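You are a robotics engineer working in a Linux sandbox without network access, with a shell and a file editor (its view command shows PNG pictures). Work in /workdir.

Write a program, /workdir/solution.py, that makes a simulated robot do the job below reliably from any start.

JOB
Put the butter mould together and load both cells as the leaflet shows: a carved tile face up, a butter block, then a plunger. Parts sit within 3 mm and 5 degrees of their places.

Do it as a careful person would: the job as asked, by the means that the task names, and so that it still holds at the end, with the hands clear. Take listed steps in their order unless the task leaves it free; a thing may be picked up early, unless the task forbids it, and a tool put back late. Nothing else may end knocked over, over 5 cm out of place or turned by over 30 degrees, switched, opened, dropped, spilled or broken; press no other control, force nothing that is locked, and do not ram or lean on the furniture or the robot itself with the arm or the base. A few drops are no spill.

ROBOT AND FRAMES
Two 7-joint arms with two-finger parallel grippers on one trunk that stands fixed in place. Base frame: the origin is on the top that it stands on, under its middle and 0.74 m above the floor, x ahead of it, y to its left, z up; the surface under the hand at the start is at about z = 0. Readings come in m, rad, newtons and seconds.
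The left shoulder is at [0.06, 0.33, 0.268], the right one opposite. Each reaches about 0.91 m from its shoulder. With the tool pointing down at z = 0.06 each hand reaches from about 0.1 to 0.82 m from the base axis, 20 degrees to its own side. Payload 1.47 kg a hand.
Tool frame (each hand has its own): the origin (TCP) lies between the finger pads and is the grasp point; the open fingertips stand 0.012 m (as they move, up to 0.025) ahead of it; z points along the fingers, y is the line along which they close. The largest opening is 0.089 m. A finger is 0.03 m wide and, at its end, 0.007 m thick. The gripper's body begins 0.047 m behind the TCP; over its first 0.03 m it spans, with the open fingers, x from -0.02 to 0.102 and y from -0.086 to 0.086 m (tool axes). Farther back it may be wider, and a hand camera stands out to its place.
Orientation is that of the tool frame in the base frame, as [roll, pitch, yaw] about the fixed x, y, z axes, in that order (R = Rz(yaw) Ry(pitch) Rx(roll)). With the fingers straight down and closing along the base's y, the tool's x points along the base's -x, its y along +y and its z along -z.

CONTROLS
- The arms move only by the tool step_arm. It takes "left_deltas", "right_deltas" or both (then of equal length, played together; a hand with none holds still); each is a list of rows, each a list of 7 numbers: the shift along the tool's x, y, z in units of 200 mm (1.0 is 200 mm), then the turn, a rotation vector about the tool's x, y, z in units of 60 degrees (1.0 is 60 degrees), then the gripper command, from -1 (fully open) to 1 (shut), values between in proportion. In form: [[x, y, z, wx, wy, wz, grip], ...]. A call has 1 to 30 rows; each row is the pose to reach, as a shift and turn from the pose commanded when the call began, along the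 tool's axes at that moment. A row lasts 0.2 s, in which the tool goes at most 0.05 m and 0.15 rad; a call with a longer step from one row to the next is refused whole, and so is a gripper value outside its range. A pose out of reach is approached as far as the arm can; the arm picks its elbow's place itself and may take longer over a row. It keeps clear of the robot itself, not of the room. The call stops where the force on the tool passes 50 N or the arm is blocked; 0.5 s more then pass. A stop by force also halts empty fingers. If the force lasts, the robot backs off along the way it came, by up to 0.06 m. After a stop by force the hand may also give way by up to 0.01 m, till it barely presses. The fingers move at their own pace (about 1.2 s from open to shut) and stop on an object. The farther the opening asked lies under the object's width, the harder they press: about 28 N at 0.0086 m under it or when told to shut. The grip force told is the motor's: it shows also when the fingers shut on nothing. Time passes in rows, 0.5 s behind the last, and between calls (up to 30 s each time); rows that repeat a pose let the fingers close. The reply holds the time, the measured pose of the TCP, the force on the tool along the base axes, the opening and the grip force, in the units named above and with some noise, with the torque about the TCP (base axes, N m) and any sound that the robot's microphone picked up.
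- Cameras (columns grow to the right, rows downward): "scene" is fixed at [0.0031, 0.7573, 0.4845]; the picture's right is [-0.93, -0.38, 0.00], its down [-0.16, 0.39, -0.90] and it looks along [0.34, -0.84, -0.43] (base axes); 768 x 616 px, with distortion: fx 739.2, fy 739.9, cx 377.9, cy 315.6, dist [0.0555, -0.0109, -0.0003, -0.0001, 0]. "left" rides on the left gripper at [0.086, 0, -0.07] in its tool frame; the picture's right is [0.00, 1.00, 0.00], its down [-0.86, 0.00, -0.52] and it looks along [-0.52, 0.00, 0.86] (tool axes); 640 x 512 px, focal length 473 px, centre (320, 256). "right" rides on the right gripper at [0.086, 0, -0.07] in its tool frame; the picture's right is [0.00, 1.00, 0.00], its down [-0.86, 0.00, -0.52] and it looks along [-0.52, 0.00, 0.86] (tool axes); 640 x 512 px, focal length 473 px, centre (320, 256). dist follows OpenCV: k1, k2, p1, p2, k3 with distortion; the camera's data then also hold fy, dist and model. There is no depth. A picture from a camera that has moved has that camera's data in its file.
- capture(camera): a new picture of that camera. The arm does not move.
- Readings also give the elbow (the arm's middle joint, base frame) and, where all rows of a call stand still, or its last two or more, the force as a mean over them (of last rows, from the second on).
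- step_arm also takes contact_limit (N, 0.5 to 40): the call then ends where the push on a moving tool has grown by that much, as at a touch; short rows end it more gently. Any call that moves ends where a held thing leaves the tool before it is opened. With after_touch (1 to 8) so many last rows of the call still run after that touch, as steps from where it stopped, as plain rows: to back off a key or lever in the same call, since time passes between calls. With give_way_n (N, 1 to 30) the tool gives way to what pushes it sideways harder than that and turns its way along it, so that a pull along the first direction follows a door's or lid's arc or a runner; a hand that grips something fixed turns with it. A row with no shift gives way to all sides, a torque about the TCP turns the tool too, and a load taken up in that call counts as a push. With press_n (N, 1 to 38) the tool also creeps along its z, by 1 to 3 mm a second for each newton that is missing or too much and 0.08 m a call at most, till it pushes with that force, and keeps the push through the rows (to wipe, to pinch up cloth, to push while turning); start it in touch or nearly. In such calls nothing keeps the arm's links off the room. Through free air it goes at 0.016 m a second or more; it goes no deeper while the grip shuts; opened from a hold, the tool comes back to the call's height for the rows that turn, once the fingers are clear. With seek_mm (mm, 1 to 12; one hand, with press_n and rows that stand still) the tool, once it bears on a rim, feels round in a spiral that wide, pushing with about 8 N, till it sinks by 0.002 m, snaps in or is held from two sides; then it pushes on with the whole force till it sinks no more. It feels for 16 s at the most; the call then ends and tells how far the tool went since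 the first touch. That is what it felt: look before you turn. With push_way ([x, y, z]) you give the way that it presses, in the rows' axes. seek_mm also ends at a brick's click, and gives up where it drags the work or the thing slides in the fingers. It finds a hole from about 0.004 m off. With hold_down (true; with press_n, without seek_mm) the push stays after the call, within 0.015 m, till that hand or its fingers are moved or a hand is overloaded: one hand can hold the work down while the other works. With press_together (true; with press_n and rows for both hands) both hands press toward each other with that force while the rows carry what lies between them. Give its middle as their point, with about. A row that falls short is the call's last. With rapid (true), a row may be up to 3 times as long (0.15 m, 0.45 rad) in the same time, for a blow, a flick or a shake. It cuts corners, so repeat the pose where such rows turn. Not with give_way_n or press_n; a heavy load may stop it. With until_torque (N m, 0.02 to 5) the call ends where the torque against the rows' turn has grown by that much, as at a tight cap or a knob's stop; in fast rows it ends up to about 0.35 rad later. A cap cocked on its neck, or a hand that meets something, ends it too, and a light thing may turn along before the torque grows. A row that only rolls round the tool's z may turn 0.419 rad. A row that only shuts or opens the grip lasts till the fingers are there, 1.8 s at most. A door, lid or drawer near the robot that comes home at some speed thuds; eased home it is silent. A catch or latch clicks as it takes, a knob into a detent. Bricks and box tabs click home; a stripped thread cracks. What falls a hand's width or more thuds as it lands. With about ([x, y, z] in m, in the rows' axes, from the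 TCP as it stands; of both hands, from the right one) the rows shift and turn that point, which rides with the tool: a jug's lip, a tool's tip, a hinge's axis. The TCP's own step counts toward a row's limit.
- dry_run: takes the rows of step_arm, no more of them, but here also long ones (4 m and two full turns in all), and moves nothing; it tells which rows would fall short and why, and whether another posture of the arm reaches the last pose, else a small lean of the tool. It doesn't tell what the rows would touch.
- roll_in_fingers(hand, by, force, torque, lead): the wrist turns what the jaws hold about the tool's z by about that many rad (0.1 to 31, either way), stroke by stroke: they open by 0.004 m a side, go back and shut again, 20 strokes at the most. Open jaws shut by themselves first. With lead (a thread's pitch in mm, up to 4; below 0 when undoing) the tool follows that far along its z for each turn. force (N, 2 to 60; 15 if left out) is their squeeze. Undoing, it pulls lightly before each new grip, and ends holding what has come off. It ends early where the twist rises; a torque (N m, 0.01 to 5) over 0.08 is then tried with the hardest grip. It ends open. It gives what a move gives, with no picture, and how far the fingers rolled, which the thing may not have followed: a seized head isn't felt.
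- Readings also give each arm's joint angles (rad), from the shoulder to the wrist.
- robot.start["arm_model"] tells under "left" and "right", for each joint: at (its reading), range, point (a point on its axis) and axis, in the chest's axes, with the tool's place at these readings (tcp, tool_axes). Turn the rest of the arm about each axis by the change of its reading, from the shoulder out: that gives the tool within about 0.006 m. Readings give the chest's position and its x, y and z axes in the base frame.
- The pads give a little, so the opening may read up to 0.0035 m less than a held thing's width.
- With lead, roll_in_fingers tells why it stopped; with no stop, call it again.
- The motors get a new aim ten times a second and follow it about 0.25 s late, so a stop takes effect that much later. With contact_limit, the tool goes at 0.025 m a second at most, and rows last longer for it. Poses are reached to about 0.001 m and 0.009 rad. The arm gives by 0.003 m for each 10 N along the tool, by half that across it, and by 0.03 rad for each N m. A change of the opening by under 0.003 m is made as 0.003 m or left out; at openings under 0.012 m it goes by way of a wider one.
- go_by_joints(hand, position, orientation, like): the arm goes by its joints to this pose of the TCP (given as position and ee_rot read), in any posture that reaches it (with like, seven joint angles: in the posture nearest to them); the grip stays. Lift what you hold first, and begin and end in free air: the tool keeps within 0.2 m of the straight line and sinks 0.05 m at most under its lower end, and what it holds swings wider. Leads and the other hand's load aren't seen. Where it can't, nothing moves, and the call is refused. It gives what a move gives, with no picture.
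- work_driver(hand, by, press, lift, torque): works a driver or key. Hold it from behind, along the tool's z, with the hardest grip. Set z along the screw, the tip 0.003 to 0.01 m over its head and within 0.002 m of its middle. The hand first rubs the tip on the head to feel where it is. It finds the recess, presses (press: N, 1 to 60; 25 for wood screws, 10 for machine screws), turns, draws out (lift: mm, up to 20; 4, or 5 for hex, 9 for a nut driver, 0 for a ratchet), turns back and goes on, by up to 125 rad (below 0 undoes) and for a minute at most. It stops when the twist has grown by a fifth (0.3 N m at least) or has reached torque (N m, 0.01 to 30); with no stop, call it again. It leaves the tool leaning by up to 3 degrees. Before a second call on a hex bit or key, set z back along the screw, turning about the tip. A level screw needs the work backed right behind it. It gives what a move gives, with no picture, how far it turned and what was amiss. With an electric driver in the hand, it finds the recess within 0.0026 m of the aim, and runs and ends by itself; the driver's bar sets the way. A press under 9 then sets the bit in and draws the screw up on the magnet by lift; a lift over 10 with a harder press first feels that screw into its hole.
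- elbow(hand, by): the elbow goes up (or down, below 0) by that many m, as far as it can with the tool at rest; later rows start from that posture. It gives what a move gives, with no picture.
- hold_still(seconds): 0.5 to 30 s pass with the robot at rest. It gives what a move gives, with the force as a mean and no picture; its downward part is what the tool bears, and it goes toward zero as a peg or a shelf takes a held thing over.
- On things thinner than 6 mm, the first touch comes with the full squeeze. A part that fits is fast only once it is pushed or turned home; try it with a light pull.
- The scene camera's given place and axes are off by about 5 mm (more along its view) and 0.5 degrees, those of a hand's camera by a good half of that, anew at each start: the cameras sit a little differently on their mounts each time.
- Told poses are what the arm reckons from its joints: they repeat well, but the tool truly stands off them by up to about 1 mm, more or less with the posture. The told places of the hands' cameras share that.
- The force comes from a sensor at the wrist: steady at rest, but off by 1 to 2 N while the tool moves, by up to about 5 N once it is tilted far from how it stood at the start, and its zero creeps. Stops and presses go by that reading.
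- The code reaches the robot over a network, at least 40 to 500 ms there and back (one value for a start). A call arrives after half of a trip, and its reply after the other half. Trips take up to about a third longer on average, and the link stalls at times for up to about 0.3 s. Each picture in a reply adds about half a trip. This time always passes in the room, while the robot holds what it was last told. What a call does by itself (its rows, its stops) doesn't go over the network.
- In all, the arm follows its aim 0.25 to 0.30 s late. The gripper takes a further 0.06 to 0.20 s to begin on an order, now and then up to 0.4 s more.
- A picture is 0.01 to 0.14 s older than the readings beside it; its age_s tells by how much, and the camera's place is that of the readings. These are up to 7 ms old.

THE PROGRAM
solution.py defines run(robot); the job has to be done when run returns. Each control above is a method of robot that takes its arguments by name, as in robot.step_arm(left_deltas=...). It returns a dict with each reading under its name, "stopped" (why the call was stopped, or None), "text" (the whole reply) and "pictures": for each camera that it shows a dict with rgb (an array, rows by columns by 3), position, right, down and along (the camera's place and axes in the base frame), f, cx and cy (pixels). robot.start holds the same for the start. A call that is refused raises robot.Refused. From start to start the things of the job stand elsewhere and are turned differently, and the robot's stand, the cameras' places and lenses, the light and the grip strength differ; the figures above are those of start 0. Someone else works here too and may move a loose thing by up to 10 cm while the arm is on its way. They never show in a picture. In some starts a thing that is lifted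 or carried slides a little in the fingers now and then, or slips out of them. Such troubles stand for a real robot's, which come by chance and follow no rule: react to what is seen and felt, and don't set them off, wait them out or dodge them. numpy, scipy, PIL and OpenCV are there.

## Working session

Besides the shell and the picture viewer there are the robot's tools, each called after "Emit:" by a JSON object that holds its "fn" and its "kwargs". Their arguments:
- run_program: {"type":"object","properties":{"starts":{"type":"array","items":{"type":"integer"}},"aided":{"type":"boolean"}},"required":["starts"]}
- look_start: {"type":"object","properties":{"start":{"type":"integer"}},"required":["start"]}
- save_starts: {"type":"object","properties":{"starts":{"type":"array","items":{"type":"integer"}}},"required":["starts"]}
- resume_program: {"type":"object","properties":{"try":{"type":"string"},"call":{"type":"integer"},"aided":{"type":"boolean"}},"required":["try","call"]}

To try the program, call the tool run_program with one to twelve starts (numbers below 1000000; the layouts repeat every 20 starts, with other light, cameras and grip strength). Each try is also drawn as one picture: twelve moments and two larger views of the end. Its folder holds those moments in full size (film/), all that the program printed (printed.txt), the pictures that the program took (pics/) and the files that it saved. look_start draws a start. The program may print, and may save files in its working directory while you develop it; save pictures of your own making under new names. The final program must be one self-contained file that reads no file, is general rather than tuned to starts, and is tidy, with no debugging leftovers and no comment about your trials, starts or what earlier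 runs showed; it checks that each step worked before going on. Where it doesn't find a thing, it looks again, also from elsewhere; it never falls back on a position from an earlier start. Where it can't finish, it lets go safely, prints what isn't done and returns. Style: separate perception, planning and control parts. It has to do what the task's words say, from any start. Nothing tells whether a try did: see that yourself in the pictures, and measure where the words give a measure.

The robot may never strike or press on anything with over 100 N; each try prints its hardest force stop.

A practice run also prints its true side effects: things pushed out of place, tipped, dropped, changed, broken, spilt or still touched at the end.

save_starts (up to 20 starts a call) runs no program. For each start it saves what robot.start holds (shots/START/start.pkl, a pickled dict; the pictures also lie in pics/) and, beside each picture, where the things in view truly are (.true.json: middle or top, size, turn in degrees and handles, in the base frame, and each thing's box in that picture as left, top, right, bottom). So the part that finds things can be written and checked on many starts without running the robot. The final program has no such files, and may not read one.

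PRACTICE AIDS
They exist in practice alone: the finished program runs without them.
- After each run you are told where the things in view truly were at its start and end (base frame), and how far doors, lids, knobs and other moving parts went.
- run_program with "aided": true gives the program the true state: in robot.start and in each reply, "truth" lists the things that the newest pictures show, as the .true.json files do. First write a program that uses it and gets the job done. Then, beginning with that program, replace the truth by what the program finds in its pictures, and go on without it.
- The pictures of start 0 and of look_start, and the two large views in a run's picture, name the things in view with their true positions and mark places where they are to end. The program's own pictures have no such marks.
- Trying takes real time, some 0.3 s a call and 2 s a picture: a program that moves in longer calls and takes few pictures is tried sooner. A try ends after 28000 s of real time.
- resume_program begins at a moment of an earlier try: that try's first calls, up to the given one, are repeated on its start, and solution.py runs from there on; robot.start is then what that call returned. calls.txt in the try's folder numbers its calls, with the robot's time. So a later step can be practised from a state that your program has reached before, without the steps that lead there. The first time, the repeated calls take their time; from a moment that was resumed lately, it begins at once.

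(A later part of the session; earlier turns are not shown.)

Emit:
{"fn": "run_program", "kwargs": {"starts": [121,142,147,149,153,157], "aided": true}}

```text
start 121: the program ran to its end; ended at 883 s after 555 calls; force stops 0; side effects: none; picture: runs/028_start121/film.png
truly, at the start (base frame, m): mould base middle [0.328, 0.044, 0.015], turned 14.0 degrees; long mould wall middle [0.382, 0.35, 0.042], turned -79.0 degrees; long mould wall middle [0.333, 0.341, 0.042], turned 101.0 degrees; cross board middle [0.242, 0.313, 0.041], turned -79.0 degrees; cross board middle [0.251, 0.264, 0.041], turned -79.0 degrees; cross board middle [0.26, 0.215, 0.041], turned -79.0 degrees; mould yoke middle [0.228, 0.428, 0.022], turned -79.0 degrees; mould yoke middle [0.238, 0.374, 0.022], turned -79.0 degrees; carved tile middle [0.359, -0.193, 0.012], turned -89.0 degrees; butter block middle [0.354, -0.288, 0.024], turned -96.0 degrees; butter block middle [0.214, -0.298, 0.024], turned -130.0 degrees; butter plunger middle [0.238, -0.376, 0.03], turned -88.0 degrees; mould leaflet middle [0.64, 0.059, 0.133], turned -93.0 degrees; wall tray middle [0.299, 0.334, 0.006], turned -79.0 degrees; print tray middle [0.299, -0.285, 0.006], turned -93.0 degrees
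truly, at the end (base frame, m): mould base middle [0.328, 0.044, 0.015], turned 14.0 degrees; long mould wall middle [0.321, 0.078, 0.058], turned -166.0 degrees; long mould wall middle [0.337, 0.01, 0.058], turned 14.0 degrees; cross board middle [0.393, 0.06, 0.067], turned -167.0 degrees; cross board middle [0.265, 0.028, 0.067], turned -166.0 degrees; cross board middle [0.329, 0.044, 0.067], turned 14.0 degrees; mould yoke middle [0.414, 0.065, 0.086], turned -166.0 degrees; mould yoke middle [0.245, 0.024, 0.086], turned -166.0 degrees; carved tile middle [0.297, 0.035, 0.034], turned -165.0 degrees; butter plunger middle [0.296, 0.036, 0.108], turned 103.0 degrees; carved tile middle [0.361, 0.052, 0.034], turned 104.0 degrees; butter plunger middle [0.363, 0.052, 0.108], turned -77.0 degrees; yellow t-shirt middle [0.26, 0.652, 0.022], its own corners (two of the hem, then the upper outer ends) [[0.283, 0.601, 0.003], [0.254, 0.656, 0.002], [0.322, 0.684, 0.001], [0.145, 0.608, 0.002]], the middle of its top edge [0.225, 0.697, 0.002], 22% lying open; wall tray middle [0.299, 0.334, 0.006], turned -79.0 degrees; print tray middle [0.299, -0.285, 0.006], turned -93.0 degrees
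FAKE drop cross board 1.0 [394.  60. 159.] picture 52 417.3
LOST cross board [393.  60. 160.] 0.0 420.1
Trying again: the cross board slipped out of the fingers
FAKE drop yoke 0.3 [290. 308. 149.] picture 71 562.3
LOST yoke [290. 308. 148.] 6.1000000000000005 565.2
Trying again: the yoke slipped out of the fingers
FAKE drop butter block 0.6 [320. -93. 138.] picture 84 669.0
LOST butter block [320. -93. 138.] 46.4 671.8
Trying again: the butter block slipped out of the fingers
The mould is put together and both cells are loaded.
pictures 107 real 2011

start 142: the program ran to its end; ended at 900 s after 483 calls; force stops 0; side effects: none; picture: runs/028_start142/film.png
truly, at the start (base frame, m): mould base middle [0.368, -0.063, 0.015], turned -18.0 degrees; long mould wall middle [0.443, 0.229, 0.042], turned -89.0 degrees; long mould wall middle [0.393, 0.229, 0.042], turned 91.0 degrees; cross board middle [0.298, 0.218, 0.041], turned -89.0 degrees; cross board middle [0.299, 0.168, 0.041], turned -89.0 degrees; cross board middle [0.299, 0.118, 0.041], turned -89.0 degrees; mould yoke middle [0.305, 0.333, 0.022], turned -89.0 degrees; mould yoke middle [0.305, 0.278, 0.022], turned -89.0 degrees; carved tile middle [0.415, -0.28, 0.012], turned -85.0 degrees; butter block middle [0.418, -0.375, 0.024], turned -92.0 degrees; butter plunger middle [0.42, -0.47, 0.03], turned -89.0 degrees; carved tile middle [0.305, -0.282, 0.012], turned -94.0 degrees; butter block middle [0.308, -0.377, 0.024], turned -85.0 degrees; butter plunger middle [0.31, -0.472, 0.03], turned -84.0 degrees; wall tray middle [0.358, 0.228, 0.006], turned -89.0 degrees; print tray middle [0.363, -0.376, 0.006], turned -89.0 degrees
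truly, at the end (base frame, m): mould base middle [0.368, -0.063, 0.015], turned -18.0 degrees; long mould wall middle [0.356, -0.096, 0.058], turned -18.0 degrees; long mould wall middle [0.378, -0.03, 0.058], turned 162.0 degrees; cross board middle [0.324, 0.204, 0.016], turned 0.0 degrees; cross board middle [0.429, -0.084, 0.067], turned 162.0 degrees; cross board middle [0.367, -0.063, 0.067], turned -18.0 degrees; mould yoke middle [0.297, 0.338, 0.022], turned -90.0 degrees; mould yoke middle [0.297, 0.283, 0.022], turned -90.0 degrees; butter block middle [0.418, -0.375, 0.024], turned -92.0 degrees; butter plunger middle [0.42, -0.47, 0.03], turned -89.0 degrees; butter block middle [0.308, -0.377, 0.024], turned -85.0 degrees; butter plunger middle [0.31, -0.472, 0.03], turned -84.0 degrees; yellow t-shirt middle [0.31, 0.552, 0.022], its own corners (two of the hem, then the upper outer ends) [[0.333, 0.501, 0.003], [0.304, 0.556, 0.002], [0.372, 0.584, 0.001], [0.195, 0.508, 0.002]], the middle of its top edge [0.275, 0.597, 0.002], 22% lying open; print tray middle [0.363, -0.376, 0.006], turned -89.0 degrees; wall tray middle [0.35, 0.233, 0.006], turned -90.0 degrees
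FAKE drop long wall 0.6 [391.  31. 147.] picture 35 235.0
LOST long wall [392.  32. 148.] 3.2 237.7
Trying again: the long wall slipped out of the fingers
FAKE drop cross board 0.3 [301. 146. 155.] picture 61 468.9
LOST cross board [301. 146. 155.] 0.0 472.0
Trying again: the cross board slipped out of the fingers
Refused: it found no way there; nothing moved
Refused: it found no way there; nothing moved
Refused: it found no way there; nothing moved
Refused: it found no way there; nothing moved
Trying again: the hands cannot meet
Trying again: the cross board is not where it was seen
Refused: it found no way there; nothing moved
Refused: it found no way there; nothing moved
Refused: it found no way there; nothing moved
Refused: it found no way there; nothing moved
Trying again: the hands cannot meet
Refused: it found no way there; nothing moved
Refused: it found no way there; nothing moved
Refused: it found no way there; nothing moved
Refused: it found no way there; nothing moved
Trying again: the hands cannot meet
Refused: it found no way there; nothing moved
Refused: it found no way there; nothing moved
Refused: it found no way there; nothing moved
Refused: it found no way there; nothing moved
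Trying again: the hands cannot meet
Trying again: the fingers did not close on the cross board
Trying again: the fingers did not close on the cross board
Not done: the cross board could not be fitted. Not fitted: 1 x cross board, 2 x yoke, 2 x butter block, 2 x plunger.
pictures 106 real 1877

start 147: the program ran to its end; ended at 926 s after 435 calls; force stops 1, the hardest at 50 N; side effects: none; picture: runs/028_start147/film.png
truly, at the start (base frame, m): mould base middle [0.266, -0.041, 0.015], turned -163.0 degrees; long mould wall middle [0.368, 0.321, 0.042], turned -73.0 degrees; long mould wall middle [0.321, 0.307, 0.042], turned 107.0 degrees; cross board middle [0.233, 0.269, 0.041], turned -73.0 degrees; cross board middle [0.247, 0.221, 0.041], turned -73.0 degrees; cross board middle [0.262, 0.174, 0.041], turned -73.0 degrees; mould yoke middle [0.207, 0.382, 0.022], turned -73.0 degrees; mould yoke middle [0.223, 0.329, 0.022], turned -73.0 degrees; carved tile middle [0.343, -0.234, 0.012], turned -81.0 degrees; butter block middle [0.351, -0.329, 0.024], turned -88.0 degrees; butter plunger middle [0.36, -0.423, 0.03], turned -85.0 degrees; carved tile middle [0.232, -0.264, 0.012], turned -104.0 degrees; butter block middle [0.236, -0.361, 0.024], turned 26.0 degrees; print tray middle [0.296, -0.334, 0.006], turned -85.0 degrees; wall tray middle [0.287, 0.296, 0.006], turned -73.0 degrees; mould leaflet middle [0.626, 0.055, 0.133], turned -94.0 degrees
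truly, at the end (base frame, m): mould base middle [0.266, -0.041, 0.015], turned -163.0 degrees; long mould wall middle [0.257, -0.007, 0.058], turned -163.0 degrees; long mould wall middle [0.276, -0.075, 0.058], turned 17.0 degrees; cross board middle [0.233, 0.269, 0.041], turned -73.0 degrees; cross board middle [0.186, -0.06, 0.101], turned -106.0 degrees; cross board middle [0.267, -0.042, 0.067], turned 17.0 degrees; mould yoke middle [0.207, 0.382, 0.022], turned -73.0 degrees; mould yoke middle [0.223, 0.329, 0.022], turned -73.0 degrees; carved tile middle [0.235, -0.051, 0.034], turned -163.0 degrees; butter block middle [0.351, -0.329, 0.024], turned -88.0 degrees; butter plunger middle [0.36, -0.423, 0.03], turned -85.0 degrees; carved tile middle [0.297, -0.031, 0.034], turned -163.0 degrees; butter block middle [0.236, -0.361, 0.024], turned 26.0 degrees; butter plunger middle [0.25, -0.433, 0.03], turned -80.0 degrees; yellow t-shirt middle [0.26, 0.602, 0.022], its own corners (two of the hem, then the upper outer ends) [[0.283, 0.551, 0.003], [0.254, 0.606, 0.002], [0.322, 0.634, 0.001], [0.145, 0.558, 0.002]], the middle of its top edge [0.225, 0.647, 0.002], 22% lying open; print tray middle [0.296, -0.334, 0.006], turned -85.0 degrees
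FAKE drop long wall 1.0 [275. -75. 133.] picture 31 212.8
LOST long wall [275. -75. 133.] 3.2 215.8
Trying again: the long wall slipped out of the fingers
FAKE drop cross board 1.0 [203. -61. 159.] picture 45 330.3
LOST cross board [203. -61. 159.] 0.0 333.2
Trying again: the cross board slipped out of the fingers
Refused: it found no way there; nothing moved
Refused: it found no way there; nothing moved
Refused: it found no way there; nothing moved
Refused: it found no way there; nothing moved
Trying again: the hands cannot meet
Refused: it found no way there; nothing moved
Refused: it found no way there; nothing moved
Refused: it found no way there; nothing moved
Refused: it found no way there; nothing moved
Trying again: the hands cannot meet
Refused: it found no way there; nothing moved
Refused: it found no way there; nothing moved
Refused: it found no way there; nothing moved
Refused: it found no way there; nothing moved
Trying again: the hands cannot meet
LOST cross board [180. -59. 115.] 52.400000000000006 598.6
Trying again: the cross board slipped out of the fingers
Refused: it found no way there; nothing moved
Refused: it found no way there; nothing moved
Refused: it found no way there; nothing moved
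Refused: it found no way there; nothing moved
Trying again: the hands cannot meet
Refused: it found no way there; nothing moved
Refused: it found no way there; nothing moved
Refused: it found no way there; nothing moved
Refused: it found no way there; nothing moved
Trying again: the hands cannot meet
Refused: it found no way there; nothing moved
Refused: it found no way there; nothing moved
Refused: it found no way there; nothing moved
Refused: it found no way there; nothing moved
Trying again: the hands cannot meet
Refused: it found no way there; nothing moved
Refused: it found no way there; nothing moved
Refused: it found no way there; nothing moved
Refused: it found no way there; nothing moved
Trying again: the hands cannot meet
Not done: the cross board could not be fitted. Not fitted: 2 x cross board, 2 x yoke, 2 x butter block, 2 x plunger.
pictures 97 real 1985

start 149: the program ran to its end; ended at 705 s after 340 calls; force stops 0; side effects: none; picture: runs/028_start149/film.png
truly, at the start (base frame, m): mould base middle [0.322, 0.031, 0.015], turned 91.0 degrees; long mould wall middle [0.366, 0.347, 0.042], turned -84.0 degrees; long mould wall middle [0.316, 0.342, 0.042], turned 96.0 degrees; cross board middle [0.223, 0.321, 0.041], turned -84.0 degrees; cross board middle [0.228, 0.272, 0.041], turned -84.0 degrees; cross board middle [0.234, 0.222, 0.041], turned -84.0 degrees; mould yoke middle [0.218, 0.436, 0.022], turned -84.0 degrees; mould yoke middle [0.224, 0.382, 0.022], turned -84.0 degrees; carved tile middle [0.365, -0.185, 0.012], turned -86.0 degrees; butter block middle [0.365, -0.28, 0.024], turned -93.0 degrees; butter plunger middle [0.365, -0.375, 0.03], turned -90.0 degrees; carved tile middle [0.259, -0.225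, 0.012], turned -97.0 degrees; butter plunger middle [0.255, -0.375, 0.03], turned -85.0 degrees; mould leaflet middle [0.581, 0.136, 0.133], turned -90.0 degrees; wall tray middle [0.281, 0.338, 0.006], turned -84.0 degrees; print tray middle [0.31, -0.28, 0.006], turned -90.0 degrees
truly, at the end (base frame, m): mould base middle [0.322, 0.031, 0.015], turned 91.0 degrees; long mould wall middle [0.283, 0.031, 0.058], turned -89.0 degrees; long mould wall middle [0.357, 0.033, 0.058], turned 91.0 degrees; cross board middle [0.324, -0.034, 0.067], turned 91.0 degrees; cross board middle [0.31, 0.083, 0.073], turned -179.0 degrees; cross board middle [0.321, 0.032, 0.067], turned 91.0 degrees; mould yoke middle [0.218, 0.436, 0.022], turned -84.0 degrees; mould yoke middle [0.224, 0.382, 0.022], turned -84.0 degrees; carved tile middle [0.323, -0.002, 0.034], turned 2.0 degrees; butter block middle [0.366, -0.282, 0.024], turned -90.0 degrees; butter plunger middle [0.365, -0.375, 0.03], turned -90.0 degrees; carved tile middle [0.322, 0.064, 0.034], turned -89.0 degrees; butter block middle [0.155, -0.247, 0.02], turned -173.0 degrees; butter plunger middle [0.255, -0.375, 0.03], turned -85.0 degrees; wall tray middle [0.281, 0.338, 0.006], turned -84.0 degrees; print tray middle [0.31, -0.28, 0.006], turned -90.0 degrees
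Trying again: the carved tile is not where it was seen
LOST carved tile [340.  -0. 300.] 42.0 152.9
Trying again: the carved tile slipped out of the fingers
FAKE drop cross board 0.6 [284.  89. 160.] picture 54 415.1
LOST cross board [285.  89. 160.] 0.0 418.3
Trying again: the cross board slipped out of the fingers
Not done: no cross board is to be found. Not fitted: 1 x cross board, 2 x yoke, 2 x butter block, 2 x plunger.
pictures 98 real 1558

start 153: the program ran to its end; ended at 966 s after 604 calls; force stops 0; side effects: none; picture: runs/028_start153/film.png
truly, at the start (base frame, m): mould base middle [0.363, -0.074, 0.015], turned 46.0 degrees; long mould wall middle [0.419, 0.266, 0.042], turned -80.0 degrees; long mould wall middle [0.369, 0.257, 0.042], turned 100.0 degrees; cross board middle [0.277, 0.231, 0.041], turned -80.0 degrees; cross board middle [0.286, 0.182, 0.041], turned -80.0 degrees; cross board middle [0.294, 0.133, 0.041], turned -80.0 degrees; mould yoke middle [0.266, 0.346, 0.022], turned -80.0 degrees; mould yoke middle [0.275, 0.292, 0.022], turned -80.0 degrees; carved tile middle [0.397, -0.294, 0.012], turned -83.0 degrees; butter block middle [0.402, -0.389, 0.024], turned -90.0 degrees; butter plunger middle [0.406, -0.484, 0.03], turned -87.0 degrees; carved tile middle [0.287, -0.3, 0.012], turned -92.0 degrees; butter block middle [0.292, -0.394, 0.024], turned -83.0 degrees; butter plunger middle [0.297, -0.489, 0.03], turned -82.0 degrees; print tray middle [0.347, -0.392, 0.006], turned -87.0 degrees; mould leaflet middle [0.645, -0.099, 0.133], turned -89.0 degrees
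truly, at the end (base frame, m): mould base middle [0.363, -0.074, 0.015], turned 46.0 degrees; long mould wall middle [0.337, -0.05, 0.058], turned -134.0 degrees; long mould wall middle [0.387, -0.099, 0.058], turned 46.0 degrees; cross board middle [0.317, -0.122, 0.067], turned -134.0 degrees; cross board middle [0.363, -0.075, 0.067], turned 46.0 degrees; cross board middle [0.409, -0.028, 0.067], turned 46.0 degrees; mould yoke middle [0.422, -0.013, 0.086], turned -134.0 degrees; mould yoke middle [0.301, -0.138, 0.086], turned -134.0 degrees; carved tile middle [0.385, -0.051, 0.034], turned 135.0 degrees; butter block middle [0.339, -0.098, 0.062], turned -44.0 degrees; butter plunger middle [0.341, -0.098, 0.108], turned -45.0 degrees; carved tile middle [0.339, -0.098, 0.034], turned 136.0 degrees; butter block middle [0.385, -0.05, 0.062], turned -44.0 degrees; butter plunger middle [0.386, -0.052, 0.108], turned -45.0 degrees; yellow t-shirt middle [0.31, 0.552, 0.022], its own corners (two of the hem, then the upper outer ends) [[0.333, 0.501, 0.003], [0.304, 0.556, 0.002], [0.372, 0.584, 0.001], [0.195, 0.508, 0.002]], the middle of its top edge [0.275, 0.597, 0.002], 22% lying open; print tray middle [0.347, -0.392, 0.006], turned -87.0 degrees
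Trying again: the carved tile is not where it was seen
FAKE drop carved tile -0.5 [ 354. -312.   64.] picture 32 190.6
LOST carved tile [ 354. -312.   64.] 42.4 193.2
Trying again: the carved tile slipped out of the fingers
LOST carved tile [ 354. -311.  102.] 42.4 226.7
Trying again: the carved tile slipped out of the fingers
LOST carved tile [382. -79. 102.] 42.4 261.8
Trying again: the carved tile slipped out of the fingers
FAKE drop butter block 0.0 [ 291. -395.  139.] picture 102 693.4
LOST butter block [ 291. -395.  139.] 45.6 696.0
Trying again: the butter block slipped out of the fingers
LOST butter block [ 290. -395.  106.] 46.0 725.5
Trying again: the butter block slipped out of the fingers
LOST butter block [ 289. -396.   38.] 46.4 754.9
Trying again: the butter block slipped out of the fingers
LOST butter block [ 289. -396.  139.] 46.4 786.7
Trying again: the butter block slipped out of the fingers
FAKE drop plunger 0.0 [ 296. -489.  175.] picture 136 908.5
LOST plunger [ 296. -489.  175.] 18.4 911.3
Trying again: the plunger slipped out of the fingers
The mould is put together and both cells are loaded.
pictures 145 real 2106

start 157: the program ran to its end; ended at 668 s after 356 calls; force stops 0; side effects: none; picture: runs/028_start157/film.png
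truly, at the start (base frame, m): mould base middle [0.353, -0.064, 0.015], turned -20.0 degrees; long mould wall middle [0.438, 0.259, 0.042], turned -80.0 degrees; long mould wall middle [0.389, 0.251, 0.042], turned 100.0 degrees; cross board middle [0.297, 0.224, 0.041], turned -80.0 degrees; cross board middle [0.306, 0.175, 0.041], turned -80.0 degrees; cross board middle [0.314, 0.126, 0.041], turned -80.0 degrees; mould yoke middle [0.285, 0.339, 0.022], turned -80.0 degrees; mould yoke middle [0.294, 0.285, 0.022], turned -80.0 degrees; carved tile middle [0.415, -0.285, 0.012], turned -86.0 degrees; butter block middle [0.415, -0.38, 0.024], turned -93.0 degrees; butter plunger middle [0.415, -0.475, 0.03], turned -90.0 degrees; carved tile middle [0.302, -0.377, 0.012], turned -26.0 degrees; butter block middle [0.174, -0.452, 0.02], turned -136.0 degrees; butter plunger middle [0.305, -0.475, 0.03], turned -85.0 degrees; print tray middle [0.36, -0.38, 0.006], turned -90.0 degrees; wall tray middle [0.354, 0.245, 0.006], turned -80.0 degrees
truly, at the end (base frame, m): mould base middle [0.352, -0.066, 0.015], turned -22.0 degrees; long mould wall middle [0.337, -0.102, 0.058], turned 158.0 degrees; long mould wall middle [0.367, -0.031, 0.058], turned 158.0 degrees; cross board middle [0.297, 0.224, 0.041], turned -80.0 degrees; cross board middle [0.306, 0.175, 0.041], turned -80.0 degrees; cross board middle [0.316, 0.125, 0.041], turned -80.0 degrees; mould yoke middle [0.285, 0.339, 0.022], turned -80.0 degrees; mould yoke middle [0.294, 0.285, 0.022], turned -80.0 degrees; carved tile middle [0.384, -0.077, 0.034], turned 158.0 degrees; butter block middle [0.415, -0.38, 0.024], turned -93.0 degrees; butter plunger middle [0.415, -0.475, 0.03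], turned -90.0 degrees; carved tile middle [0.322, -0.053, 0.034], turned 68.0 degrees; butter block middle [0.174, -0.452, 0.02], turned -136.0 degrees; butter plunger middle [0.305, -0.475, 0.03], turned -85.0 degrees; yellow t-shirt middle [0.31, 0.552, 0.022], its own corners (two of the hem, then the upper outer ends) [[0.333, 0.501, 0.003], [0.304, 0.556, 0.002], [0.372, 0.584, 0.001], [0.195, 0.508, 0.002]], the middle of its top edge [0.275, 0.597, 0.002], 22% lying open; print tray middle [0.36, -0.38, 0.006], turned -90.0 degrees
FAKE drop long wall 0.0 [438. 261. 149.] picture 37 270.0
LOST long wall [438. 261. 149.] 3.1 272.9
Trying again: the long wall slipped out of the fingers
Trying again: the mould is not to be found
Not done: the mould is not to be found. Not fitted: 3 x cross board, 2 x yoke, 2 x butter block, 2 x plunger.
pictures 69 real 1620
```

```bash
cd /workdir; grep -v -E "^   (wall|base|settled)" runs/028_start153/log.txt | cut -c1-190 | head -75
```

```text
find base [0.99 0.92 0.74 0.72 0.66 0.64 0.62 0.55 0.54 0.47 0.46 0.4  0.25 0.23 0.22 0.22 0.22 0.21 0.19 0.17 0.12]
calibrated [-1.64 -2.68  6.4  -0.15  0.28  0.06] 0.99 [363.  -74.4  -0.8]
calibrated [ 2.   -1.29  2.98 -0.11  0.17 -0.2 ] 0.99 [361.7 -75.4  -0.6]
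loose [('nger', [407, -485, 1], 1.0), ('nger', [297, -490, 3], 0.99), ('lock', [402, -390, 1], 0.99), ('tile', [288, -300, 3], 0.99), ('tile', [398, -294, 4], 0.98), ('yoke', [265, 345, 3], 
carved tile right at 41.1 picture 14 cost 0.4 lean 0 wrist 89 r 340 width 52 True
   hover [ 1.46 -0.85  0.01  0.    0.   -0.59] [0.13] 54
Trying again: the carved tile is not where it was seen
loose [('lock', [292, -395, 2], 1.0), ('nger', [296, -491, 2], 0.98), ('nger', [407, -485, 2], 0.98), ('tile', [287, -300, 2], 0.98), ('yoke', [265, 345, 3], 0.97), ('yoke', [274, 291, 4], 0
   fallen? [ 355. -313.   12.] 2 0.95 0.94 217
   fallen? [ 287. -300.   12.] 2 0.97 0.97 195
   fallen? [ 401. -157.   28.] 76 0.54 0.5 271
fallen [('tile', [287, -300, 10], 0, 0.98), ('tile', [355, -312, 11], 0, 0.96)]
carved tile right at 84.7 picture 19 cost 1.0 lean 6 wrist 189 r 229 width 52 True
   hover [0.53 0.49 0.98 0.   0.   0.01] [1.0] 52
   down [-0.05 -0.17  0.07  0.    0.   -0.11] [1.0] 52
   shut 52.4 22.4 [1.  0.2 0.8] [ 0.67 -0.4   0.36  0.02  0.1  -0.13] [-0.436, -0.328, 0.679, 2.979, 0.435, 0.567, -0.145]
   held tight [ 0.4  -0.45 -0.39 -0.    0.01 -0.2 ] 1.0 1.0 49 *
   carving 0.063 0.068
   hover [-1.11 -0.51 -1.04  1.33  0.03  0.34] [0.74] 66
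   down [-0.2  -0.18 -0.28 -0.54  0.03  0.05] [0.7] 66
   shut 52.4 22.3 [ 0.  -0.3 -0.2] [-0.29 -0.42 -0.43  0.07 -0.6  -0.03] [1.765, -1.36, -1.243, 2.829, 0.66, 0.127, -2.648]
   held tight [ 0.1  -1.21 -0.88  0.01  0.18 -0.18] 0.95 0.96 56 *
   held wide  [-0.01 -1.21 -1.01  0.    1.22 -0.05] 0.94 0.95 56 
   carving 0.008 0.01
   hover [-1.93 -0.89  1.01 -0.12  0.28  0.72] [0.87] 66
   down [-0.04 -0.05 -0.02 -0.37 -0.03 -0.18] [0.88] 66
   shut 52.4 21.1 [1.7 0.4 1.6] [-0.21  0.24 -0.42 -0.57 -0.16 -0.36] [1.777, -1.461, -1.304, 2.852, 0.613, 0.084, -2.697]
   held tight [-0.06 -0.3   0.52  0.02 -0.01 -0.04] 1.0 1.0 48 *
   held wide  [-0.13 -0.25  0.62  0.02 -0.07 -0.18] 1.0 1.0 48 
   stopped: stopped in row 8 (right hand): the force on the tool changed by as much as was asked; the comma [340.5 -98.7  53.6] [0.4 0.3 0.6] 52.4
   down to [-0.08  0.66  1.08 -0.    0.04 -0.35] [0.4 0.3 0.6] [-0.01, 0.04, 0.02]
   check [ 0.84  0.8   0.19  0.35 -0.24  0.06] 1.0 54 1.1 0.4
carved tile right at 176.7 picture 29 cost 0.4 lean 0 wrist 89 r 295 width 52 True
   hover [-0.44  0.02  0.28 -0.    0.   -0.06] [1.0] 52
   down [-0.14 -0.05 -0.05 -0.   -0.    0.03] [0.98] 52
   shut 52.4 20.6 [0.6 0.4 1.1] [ 0.3  -0.18  0.2  -0.03 -0.28  0.16] [0.222, -0.115, -0.173, 2.873, -0.065, 0.384, -1.529]
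   held tight [ 0.68 -0.45 -0.47 -0.01 -0.   -0.1 ] 1.0 1.0 49 *
   carving 0.044 0.047
FAKE drop carved tile -0.5 [ 354. -312.   64.] picture 32 190.6
LOST carved tile [ 354. -312.   64.] 42.4 193.2
Trying again: the carved tile slipped out of the fingers
loose [('tile', [355, -312, 3], 1.0), ('lock', [403, -390, 1], 1.0), ('nger', [407, -485, 2], 1.0), ('lock', [292, -396, 2], 0.99), ('nger', [297, -490, 2], 0.99), ('yoke', [265, 345, 3], 0.
   fallen? [ 354. -312.   12.] 2 0.98 0.97 214
fallen [('tile', [355, -312, 11], 0, 1.0)]
carved tile right at 206.2 picture 36 cost 0.4 lean 0 wrist 90 r 295 width 52 True
   hover [-0.65 -0.22  0.35 -0.    0.   -0.31] [1.0] 52
   down [-0.38  0.18  0.09 -0.   -0.    0.14] [1.0] 52
   shut 52.4 20.7 [0.8 0.  0.6] [-0.32  0.71  0.57  0.03 -0.17  0.31] [0.199, -0.112, -0.15, 2.871, -0.056, 0.382, -1.529]
   held tight [ 0.52 -0.51 -0.5  -0.01  0.07 -0.07] 1.0 1.0 47 *
   carving 0.044 0.047
   stopped: stopped in row 5 (right hand): the held thing left the tool; the commanded pose is now the meas [ 354.2 -312.1  119.5] [0.6 0.4 0. ] 42.4
LOST carved tile [ 354. -311.  102.] 42.4 226.7
Trying again: the carved tile slipped out of the fingers
loose [('nger', [407, -485, 2], 1.0), ('tile', [353, -313, 4], 0.99), ('lock', [292, -395, 2], 0.99), ('nger', [297, -491, 2], 0.99), ('lock', [403, -390, 1], 0.98), ('yoke', [265, 345, 3], 
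   fallen? [ 354. -312.   11.] 1 0.98 0.98 210
fallen [('tile', [353, -313, 12], 0, 0.99)]
carved tile right at 239.0 picture 43 cost 0.5 lean 0 wrist 89 r 294 width 52 True
   hover [-0.44  0.83 -0.78 -0.    0.   -0.25] [1.0] 52
   down [-0.05 -0.4   0.07 -0.   -0.    0.05] [1.0] 54
   shut 52.4 20.3 [0.5 0.4 0.6] [-0.07  0.56 -0.1   0.09  0.06  0.35] [0.201, -0.117, -0.152, 2.873, -0.042, 0.387, -1.557]
   held tight [ 0.66 -0.47 -0.35 -0.01  0.02 -0.15] 1.0 1.0 48 *
   carving 0.044 0.047
   stopped: stopped in row 7 (right hand): the held thing left the tool; the commanded pose is now the meas [382.4 -79.4 119.8] [1.1 0.6 0.7] 42.4
LOST carved tile [382. -79. 102.] 42.4 261.8
Trying again: the carved tile slipped out of the fingers
loose [('nger', [407, -485, 2], 1.0), ('lock', [292, -395, 2], 0.99), ('nger', [297, -491, 2], 0.99), ('lock', [403, -390, 1], 0.98), ('yoke', [265, 345, 3], 0.97), ('yoke', [274, 291, 4], 0
   fallen? [386. -51.  28.] 13 0.65 0.52 221
   fallen? [386. -51.  28.] 13 0.65 0.52 221
   fallen? [386. -51.  28.] 13 0.65 0.52 221
   fallen? [ 367. -151.   37.] 1 0.94 0.93 265
   fallen? [ 527. -237.   61.] 74 0.53 0.45 111
fallen [('tile', [367, -151, 37], 1, 0.93)]
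carved tile right at 275.1 picture 50 cost 0.6 lean 1 wrist 67 r 355 width 52 True
   hover [ 0.16  0.1  -0.03 -0.    0.   -0.09] [0.91] 57
   down [ 0.5   0.24  0.57 -0.    0.    0.34] [0.99] 57
```

```bash
cd /workdir && grep -v -E "^   (wall|base|settled)" runs/028_start153/log.txt | cut -c1-170 | awk '/FAKE drop butter/{f=1} f' | head -70; echo ------; grep -v -E "^   (wall|settled)" runs/028_start157/log.txt | cut -c1-170 | awk '/FAKE drop long/{f=1} f' | head -60
```

```text
FAKE drop butter block 0.0 [ 291. -395.  139.] picture 102 693.4
LOST butter block [ 291. -395.  139.] 45.6 696.0
Trying again: the butter block slipped out of the fingers
loose [('nger', [407, -485, 2], 0.99), ('nger', [296, -490, 1], 0.98), ('lock', [292, -395, 1], 0.95)]
   fallen? [ 292. -395.   22.] 0 0.98 0.98 234
fallen [('lock', [292, -395, 21], 0, 0.95)]
butter block right at 707.9 picture 106 cost 0.4 lean 0 wrist 158 r 241 width 50 True
   hover [-1.    0.49  0.68  0.    0.    0.67] [1.0] 60
   down [-0.08 -0.07  0.43  0.    0.   -0.03] [1.0] 60
   shut 48.0 4.3 [0.8 0.4 1.4] [0.14 0.72 0.48 0.09 0.12 0.11] [-0.103, -0.433, -0.237, 3.047, -0.194, 0.522, -0.272]
   stopped: stopped in row 5 (right hand): the held thing left the tool; the commanded pose is now the meas [ 290.2 -395.   134.4] [0.5 0.6 0. ] 46.0
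LOST butter block [ 290. -395.  106.] 46.0 725.5
Trying again: the butter block slipped out of the fingers
loose [('nger', [407, -484, 3], 0.99), ('nger', [297, -490, 2], 0.98), ('lock', [289, -396, 2], 0.94)]
   fallen? [ 290. -396.   21.] 1 0.94 0.94 232
fallen [('lock', [289, -396, 22], 0, 0.94)]
butter block right at 738.4 picture 112 cost 0.5 lean 0 wrist 159 r 239 width 50 True
   hover [-0.8   0.    0.23 -0.    0.    0.03] [1.0] 60
   down [-0.16 -0.14  0.17  0.    0.    0.04] [0.88] 60
   shut 48.0 4.4 [0.4 0.  0.8] [ 0.2   0.11 -0.36  0.02 -0.11 -0.01] [-0.201, -0.438, -0.11, 3.051, -0.093, 0.529, -0.307]
   stopped: stopped in row 4 (right hand): the held thing left the tool; the commanded pose is now the meas [ 289.3 -395.8   66.7] [-0.1  0.5  2.2] 46.4
LOST butter block [ 289. -396.   38.] 46.4 754.9
Trying again: the butter block slipped out of the fingers
loose [('nger', [407, -485, 2], 0.98), ('nger', [297, -490, 2], 0.98), ('lock', [289, -396, 1], 0.94)]
   fallen? [ 290. -396.   22.] 1 0.94 0.94 238
fallen [('lock', [289, -396, 21], 0, 0.94)]
butter block right at 768.7 picture 118 cost 0.6 lean 0 wrist 158 r 238 width 50 True
   hover [-0.34 -0.04  0.95 -0.    0.   -0.55] [1.0] 60
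   down [-0.11  0.17  0.29  0.    0.    0.03] [0.93] 60
   shut 48.4 3.4 [0.  0.1 1.2] [ 0.48 -0.08 -0.03  0.02  0.12  0.03] [-0.271, -0.436, -0.014, 3.056, -0.012, 0.52, -0.365]
   stopped: stopped in row 7 (right hand): the held thing left the tool; the commanded pose is now the meas [ 289.3 -395.9  167.4] [0.3 0.  0.4] 46.4
LOST butter block [ 289. -396.  139.] 46.4 786.7
Trying again: the butter block slipped out of the fingers
loose [('lock', [286, -395, 1], 1.0), ('nger', [297, -491, 1], 0.99), ('nger', [407, -485, 2], 0.98)]
   fallen? [ 287. -395.   22.] 1 1.0 1.0 238
fallen [('lock', [286, -395, 21], 0, 1.0)]
butter block right at 798.6 picture 124 cost 0.8 lean 6 wrist 153 r 235 width 50 True
   hover [-0.65 -0.5   0.68 -0.    0.   -1.03] [1.0] 60
   down [-0.15  0.01  0.59  0.    0.    0.01] [0.83] 60
   shut 48.4 4.0 [0.1 0.  0.9] [ 0.05 -0.98 -0.09  0.09  0.1   0.04] [-0.309, -0.37, 0.073, 2.976, -0.024, 0.63, -0.403]
   held tight [-0.25  0.03  0.83 -0.   -0.05 -0.05] 0.88 0.88 51 *
   down to [-0.86  0.7  30.84 -0.21  0.06  0.21] [ 0.5  0.1 -0.8] [-0.02, 0.09, 0.02]
   butter [ 0.37  3.03  0.   24.27] 0.2 12
   stopped: stopped in row 13 (right hand): the force on the tool changed by as much as was asked; the comm [336.8 -96.5 107. ] [0.  0.2 0.6] 15.6
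   butter [-0.17 -0.2   0.01 24.45] 0.37 12
   butter [ 0.6   0.43  0.   24.52] 0.41 12
plunger right at 860.2 picture 130 cost 0.4 lean 0 wrist 153 r 380 width 28 True
   hover [-0.75  0.27  0.19 -0.    0.    0.04] [1.0] 41
   down [-0.05  0.05  0.04  0.    0.    0.09] [1.0] 33
   shut 28.0 19.0 [ 0.4 -0.2  0.7] [ 0.72 -0.07 -0.01  0.02 -0.11 -0.07] [-0.417, 0.03, 0.0, 2.573, -0.002, 0.541, -0.469]
   held tight [-0.2  -0.27  1.18  0.23 -0.06  0.  ] 0.85 0.85 38 *
   down to [ 0.27  0.05  0.1  -0.09 -0.28 -0.15] [ 0.6  0.1 -0.2] [-0.03, 0.12, 0.02]
   check [ 0.56 -0.73 -1.22 -0.    0.03 -0.35] 1.0 25 1.5 0.4
plunger right at 892.8 picture 134 cost 0.3 lean 0 wrist 138 r 286 width 28 True
   hover [-0.78  1.16  1.25  0.    0.   -0.17] [1.0] 40
   down [ 0.29 -0.4   0.07  0.    0.   -0.05] [1.0] 33
   shut 28.0 17.8 [0.2 0.2 1.1] [-0.11 -0.09 -0.17  0.02 -0.11  0.17] [-0.435, -0.276, -0.182, 2.892, -0.101, 0.524, -0.656]
FAKE drop plunger 0.0 [ 296. -489.  175.] picture 136 908.5
LOST plunger [ 296. -489.  175.] 18.4 911.3
Trying again: the plunger slipped out of the fingers
loose [('nger', [297, -489, 2], 0.98)]
   fallen? [ 297. -490.   29.] 0 0.93 0.92 200
fallen [('nger', [297, -489, 28], 0, 0.98)]
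plunger right at 922.7 picture 140 cost 0.3 lean 0 wrist 138 r 285 width 28 True
   hover [-0.39 -0.49  1.13  0.    0.    0.16] [0.98] 40
   down [-0.47  0.02  0.03  0.    0.   -0.15] [1.0] 34
   shut 28.0 18.8 [0.3 0.1 0.8] [ 0.68  0.65 -0.24  0.03  0.06 -0.37] [-0.489, -0.272, -0.122, 2.892, -0.063, 0.52, -0.696]
   held tight [ 0.24 -0.24  0.07 -0.01  0.02  4.95] 0.99 0.99 39 *
   down to [ 0.21 -0.88  0.1   0.06  0.21 -0.11] [ 0.2 -0.3 -0.3] [0.04, 0.04, 0.04]
   check [-0.45 -1.12 -0.84  0.21  0.23 -0.74] 1.0 27 1.5 0.8
------
FAKE drop long wall 0.0 [438. 261. 149.] picture 37 270.0
LOST long wall [438. 261. 149.] 3.1 272.9
Trying again: the long wall slipped out of the fingers
loose [('nger', [306, -475, 1], 0.99), ('lock', [416, -379, 1], 0.98), ('lock', [176, -452, 1], 0.98), ('nger', [416, -474, 2], 0.96), ('oard', [314, 126, 2], 0.96), ('oa
   fallen? [407. 255.  19.] 90 0.9 0.9 789
   fallen? [406. 263.  20.] 93 0.57 0.56 783
   fallen? [413. 222.  19.] 91 0.69 0.69 793
   fallen? [415. 211.  13.] 91 0.62 0.61 715
   fallen? [399. 299.  20.] 94 0.55 0.55 762
   fallen? [411. 233.  19.] 92 0.54 0.54 739
fallen [('wall', [407, 255, 19], 90, 0.9)]
long wall left at 285.4 picture 41 cost 10.1 lean 0 wrist 118 r 355 width 76.00000000000001 False
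   hover [ 0.06  0.41  0.09  0.35  0.03 -0.24] [0.87] 131
   down [ 0.21 -0.22 -0.11 -0.29  0.    0.2 ] [0.86] 102
   shut 75.9 27.6 [-0.1  0.4  0.1] [ 0.13  0.21 -0.24 -0.27 -0.13 -0.01] [0.223, 0.086, 0.087, 2.608, -0.026, 0.45, -1.066]
   hover [-1.24  2.93  2.    3.11  0.37  0.15] [0.72] 222
   down [-1.2   0.08 -0.61 -0.5  -0.8  -0.37] [0.73] 64
   shut 14.3 25.2 [ 0.6 -1.2  0.1] [ 1.56  0.8  -0.92 -0.23 -0.98 -0.34] [1.351, -0.754, -0.627, 2.548, 0.154, 0.698, -2.487]
   held tight [-0.43  0.33  0.56 -0.    0.11 -0.04] 0.7 0.62 48 *
   held wide  [-0.8   0.32  0.83  0.    0.52 -0.03] 0.66 0.59 47 
   base [-1.43  1.2   0.78  0.    0.    0.01] 0.81 55
   stopped: stopped in row 8 (right hand): the force on the tool changed by as much as was asked; the comma [ 353.  -101.4  103.6] [-0.8 -0.1 -0.1] 14.0
   down to [ 0.68 -0.65  7.79  0.02 -0.4  -0.12] [-0.8 -0.1 -0.1] [0.02, -0.1, 0.0]
   held tight [-0.36  0.02 -0.02 -0.01  0.2  -0.02] 0.7 0.63 48 *
   held wide  [-0.4   0.03  0.18 -0.01  0.98  0.01] 0.68 0.62 47 
   base [-0.14  0.02  0.12 -0.   -0.    0.  ] 0.94 58
   stopped: stopped in row 7 (right hand): the force on the tool changed by as much as was asked; the comma [ 353.8 -100.6  104.5] [-1.3 -0.6  0.3] 14.0
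   down to [ 0.17 -0.16  8.66 -0.39 -0.08 -0.1 ] [-1.3 -0.6  0.3] [-0.06, -0.22, -0.04]
   held tight [-0.04  0.    0.15 -0.01  0.15 -0.01] 0.68 0.61 47 *
   held wide  [-0.04  0.03  0.22 -0.    0.92 -0.01] 0.62 0.56 47 
   base [-0.21  0.07 -0.06  0.   -0.    0.03] 0.89 58
   stopped: stopped in row 7 (right hand): the force on the tool changed by as much as was asked; the comma [ 355.5 -101.2  104.8] [-1.  -0.2  0. ] 14.0
   down to [ 0.88  0.41  8.83  0.02 -0.23  0.11] [-1.  -0.2  0. ] [-0.04, -0.21, -0.02]
   stopped: stopped in row 3 (right hand): it sank and bears again, or is held from two sides; the commande [ 355.4 -105.3  100.6] [-1.5  0.1  0.5] 14.0
   sought to [ 2.05 -2.43  4.66  0.76 -0.12 -0.14] [-1.5  0.1  0.5]
   held tight [-1.1   0.35 -5.62  0.02 -0.01 -0.13] 0.69 0.68 47 *
   held wide  [ 0.12  0.09 -0.56  0.    3.61  0.04] 0.77 0.7 49 
   base [ 0.18  0.64  0.02  0.    0.   -0.23] 0.91 57
   stopped: stopped in row 4 (right hand): the force on the tool changed by as much as was asked; the comma [ 355.  -101.2  102. ] [-1.1 -0.8 -0.1] 14.0
   down to [ 0.59 -0.35 11.63 -0.37 -0.22  0.08] [-1.1 -0.8 -0.1] [-0.02, -0.12, -0.02]
   stopped: stopped in row 3 (right hand): it sank and bears again, or is held from two sides; the commande [ 350.  -104.1   93.9] [-0.1  0.2  0.6] 14.0
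   sought to [-5.5  -2.41  4.04  1.43  1.77 -0.73] [-0.1  0.2  0.6]
   held tight [ 0.09  0.35 -0.98  0.01 -0.19 -0.4 ] 0.66 0.67 48 *
   held wide  [-0.   -0.11  0.69 -0.01 -0.92 -0.07] 0.74 0.64 45 
   base [ 0.27  1.01 -0.08 -0.   -0.   -0.65] 0.89 54
   stopped: stopped in row 3 (right hand): the force on the tool changed by as much as was asked; the comma [ 351.7 -101.5  101.2] [-1.4  0.1  0.1] 14.0
   down to [-0.63 -0.01 11.89  0.04 -0.2  -0.02] [-1.4  0.1  0.1] [0.01, -0.18, 0.02]
   stopped: stopped in row 3 (right hand): it sank and bears again, or is held from two sides; the commande [ 350.9 -102.    93.3] [-0.4  0.1  0.7] 14.0
   sought to [-3.33 -0.79  4.43  0.07  1.57  0.21] [-0.4  0.1  0.7]
   held tight [-0.06 -0.39  2.27 -0.01  0.01  0.33] 0.7 0.61 44 *
   held wide  [ 0.1  -0.43  2.64 -0.02  0.46  0.37] 0.7 0.61 44 
   base [-0.15 -1.19  0.06  0.    0.   -0.47] 0.92 47
   stopped: stopped in row 8 (right hand): the force on the tool changed by as much as was asked; the comma [ 353.4 -102.2  100.5] [-0.7 -0.2  0.3] 14.0
   down to [ 0.58 -0.41  8.81 -0.03 -0.44  0.13] [-0.7 -0.2  0.3] [-0.03, -0.21, -0.01]
   stopped: stopped in row 3 (right hand): it sank and bears again, or is held from two sides; the commande [ 349.8 -102.9   92.4] [ 0.4 -0.5  1.3] 14.0
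   sought to [-5.14 -2.13  1.24  0.05  1.68 -0.45] [ 0.4 -0.5  1.3]
   base [-0.52  1.58  0.45  0.01 -0.01 -0.47] 0.68 282
   check [-1.72 -0.29 -0.39 -0.26 -0.1   0.01] 0.7 120 1.8 0.3
cross board left at 343.8 picture 52 cost 0.5 lean 0 wrist 48 r 326 width 10 True
   hover [1.73 0.42 0.83 0.   0.   0.17] [0.93] 68
```

```bash
cd /workdir && grep -v -E "^   (wall|settled|base)" runs/028_start142/log.txt | cut -c1-150 | awk '/FAKE drop cross/{f=1} f' | head -24; echo ------; grep -v -E "^   (wall|settled|base)" runs/028_start147/log.txt | cut -c1-150 | awk '/FAKE drop cross/{f=1} f' | head -20; echo -----; grep -v -E "^   (wall|settled|base)" runs/028_start149/log.txt | cut -c1-150 | awk '/FAKE drop cross/{f=1} f' | head -20;  grep -B12 -A6 "LOST carved" runs/028_start149/log.txt | cut -c1-150; grep -h carving runs/028*/log.txt | awk '{print $2}' | sort -n | tr '\n' ' '
```

```text
FAKE drop cross board 0.3 [301. 146. 155.] picture 61 468.9
LOST cross board [301. 146. 155.] 0.0 472.0
Trying again: the cross board slipped out of the fingers
loose [('nger', [310, -474, 2], 1.0), ('nger', [420, -471, 2], 0.98), ('lock', [308, -379, 1], 0.97), ('lock', [418, -376, 1], 0.96), ('yoke', [304, 3
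   fallen? [332. 171.  14.] 87 0.9 0.9 384
fallen [('oard', [332, 171, 14], 87, 0.9)]
cross board left at 485.2 picture 65 cost 8.0 lean 7 wrist 271 r 315 width 62.0 False
   hover [ 0.63  0.42 -0.36 -0.75 -0.38 -0.94] [0.99] 78
   down [ 0.04 -0.25  0.07 -0.18 -0.07 -0.02] [1.0] 78
   shut 62.5 20.6 [-0.2  0.5  0.6] [-0.13  0.39  0.09 -0.02  0.4   0.03] [-0.941, 0.066, 1.421, 2.679, -0.009, 0.586, 1.552]
Refused: it found no way there; nothing moved
Refused: it found no way there; nothing moved
Refused: it found no way there; nothing moved
Refused: it found no way there; nothing moved
Trying again: the hands cannot meet
   stopped: stopped in row 11 (left hand): the force on the tool changed by as much as was asked; the comma [335.7 170.2  36.9] [-0.3  0.1 -0.1] 62.5
loose [('nger', [310, -474, 2], 1.0), ('nger', [420, -471, 2], 0.98), ('lock', [308, -379, 1], 0.97), ('yoke', [304, 277, 4], 0.96), ('lock', [418, -3
   fallen? [333. 171.  14.] 86 0.97 0.97 346
fallen [('oard', [333, 171, 14], 86, 0.97)]
cross board left at 558.1 picture 71 cost 8.0 lean 7 wrist 271 r 316 width 62.0 False
   hover [ 0.97  0.9   0.76 -0.52 -0.58  0.6 ] [0.08] 79
Trying again: the cross board is not where it was seen
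loose [('nger', [310, -474, 2], 1.0), ('nger', [420, -471, 2], 0.98), ('lock', [308, -379, 1], 0.97), ('lock', [418, -376, 1], 0.96), ('yoke', [304, 3
   fallen? [329. 202.  15.] 86 0.94 0.93 378
------
FAKE drop cross board 1.0 [203. -61. 159.] picture 45 330.3
LOST cross board [203. -61. 159.] 0.0 333.2
Trying again: the cross board slipped out of the fingers
loose [('nger', [358, -424, 2], 1.0), ('yoke', [206, 383, 2], 1.0), ('lock', [350, -329, 2], 0.98), ('yoke', [222, 330, 3], 0.97), ('nger', [250, -433
   fallen? [180. -58. 100.] 90 0.95 0.95 331
fallen [('oard', [232, 270, 40], 0, 0.96), ('oard', [180, -58, 100], 90, 0.95)]
cross board left at 346.5 picture 49 cost 7.7 lean 0 wrist 207 r 406 width 62.0 False
   hover [0.48 1.23 0.54 0.9  0.16 0.19] [0.98] 85
   down [ 0.05  0.41  0.04  0.12 -0.   -0.01] [0.93] 85
   shut 62.4 21.0 [0.  0.2 0.1] [ 0.15 -0.43 -0.03 -0.09 -0.26  0.24] [-0.021, -0.182, 1.29, 2.44, 0.257, 0.761, 0.283]
Refused: it found no way there; nothing moved
Refused: it found no way there; nothing moved
Refused: it found no way there; nothing moved
Refused: it found no way there; nothing moved
Trying again: the hands cannot meet
   stopped: stopped in row 14 (left hand): the force on the tool changed by as much as was asked; the comma [179.2 -57.1 118. ] [-0.3 -0.2  0. ] 62.4
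loose [('nger', [358, -423, 2], 1.0), ('yoke', [206, 383, 2], 1.0), ('lock', [234, -361, 2], 0.99), ('lock', [350, -329, 1], 0.97), ('yoke', [222, 330
   fallen? [303. 116.  30.] 89 0.51 0.46 108
   fallen? [181. -58. 100.] 90 0.96 0.95 351
fallen [('oard', [232, 270, 40], 0, 0.96), ('oard', [181, -58, 100], 90, 0.95)]
-----
FAKE drop cross board 0.6 [284.  89. 160.] picture 54 415.1
LOST cross board [285.  89. 160.] 0.0 418.3
Trying again: the cross board slipped out of the fingers
loose [('lock', [157, -248, 2], 1.0), ('nger', [366, -376, 2], 1.0), ('nger', [255, -376, 2], 1.0), ('lock', [366, -281, 1], 0.97), ('yoke', [221, 382
fallen [('oard', [221, 322, 39], 0, 0.93)]
cross board left at 431.6 picture 58 cost 2.0 lean 18 wrist 189 r 161 width 10 True
   hover [-2.39 -0.52  0.56  0.    0.    0.35] [0.92] 68
   down [ 0.01 -0.17  0.81  0.    0.   -0.07] [0.95] 68
   shut 9.9 27.9 [ 0.   1.2 -0.5] [ 0.11 -0.23  0.47  0.11  0.01 -0.26] [-0.269, -0.634, 0.325, 2.993, 0.241, 1.089, -0.063]
   held tight [-0.43  0.02 10.74  0.03 -0.16 -0.04] 0.73 0.81 48 *
   down to [-1.88 -0.06 -3.34  0.06  0.45  0.27] [2.5 0.2 0.8] [-0.02, -0.32, 0.02]
   check [-0.07  0.2   0.73  0.12  0.47  0.27] 0.98 38 0.8 0.5
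loose [('yoke', [221, 382, 4], 0.97), ('nger', [256, -376, 1], 0.97), ('nger', [364, -376, 2], 0.96), ('lock', [156, -249, 1], 0.95), ('lock', [366, -
fallen []
loose [('nger', [364, -376, 2], 0.99), ('yoke', [222, 382, 4], 0.99), ('nger', [254, -375, 2], 0.99), ('lock', [365, -283, 1], 0.95), ('lock', [156, -
   fallen? [508.  36.  55.] 89 0.79 0.67 243
fallen []
loose [('nger', [364, -376, 2], 1.0), ('nger', [255, -377, 1], 0.98), ('yoke', [222, 382, 3], 0.98), ('lock', [156, -249, 1], 0.98), ('lock', [366, -2
   fallen? [513.  34.  45.] 88 0.53 0.46 508
   fallen? [286. 488.  30.] 89 0.55 0.54 187
   hover [-0.02  0.21  0.64 -0.    0.   -0.25] [1.0] 54
   down [ 0.02  0.27  0.15 -0.   -0.    0.11] [1.0] 54
   shut 52.5 25.5 [-0.1  0.2  0.6] [ 0.31  0.47  0.19  0.21 -0.23 -0.11] [-0.805, -0.262, 1.408, 2.787, 0.59, 0.473, -1.574]
   held tight [ 0.4  -0.09  0.14 -0.01  0.04 -0.  ] 1.0 1.0 48 *
   carving 0.047 0.05
   hover [-0.48  2.34  0.06 -0.35 -0.78  0.43] [0.83] 66
   down [ 0.23 -0.04 -0.16 -0.02  0.59 -0.51] [0.82] 66
   shut 52.5 25.9 [0.3 1.5 0.8] [ 0.52 -0.52 -0.58  0.24 -0.69 -0.49] [1.784, -1.484, -1.306, 2.873, 0.581, 0.033, -2.653]
   held tight [ 0.56 -0.2   0.48 -0.    0.09  0.3 ] 1.0 1.0 49 *
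   held wide  [ 0.73 -0.26  0.01 -0.01  1.1   0.18] 0.94 0.96 49 
   carving 0.006 0.008
   stopped: stopped (left hand): the held thing left the tool; the commanded pose is now the measured one [342.7  71.8 328.6] [ 0.3  1.2 -3.2] 42.0
LOST carved tile [340.  -0. 300.] 42.0 152.9
Trying again: the carved tile slipped out of the fingers
loose [('lock', [157, -248, 2], 1.0), ('nger', [366, -376, 2], 1.0), ('nger', [255, -376, 2], 1.0), ('tile', [337, -231, 3], 0.99), ('lock', [366, -28
   fallen? [324.  -2.  24.] 10 0.75 0.46 206
   fallen? [ 337. -231.   11.] 3 0.99 0.96 90
   fallen? [323. 176.  18.] 54 0.56 0.47 180
   fallen? [315. 177.  16.] 53 0.57 0.46 162
0.005 0.005 0.006 0.006 0.006 0.008 0.036 0.039 0.041 0.044 0.044 0.044 0.045 0.045 0.047 0.049 0.049 0.051 0.052 0.059 0.063 0.066 
```

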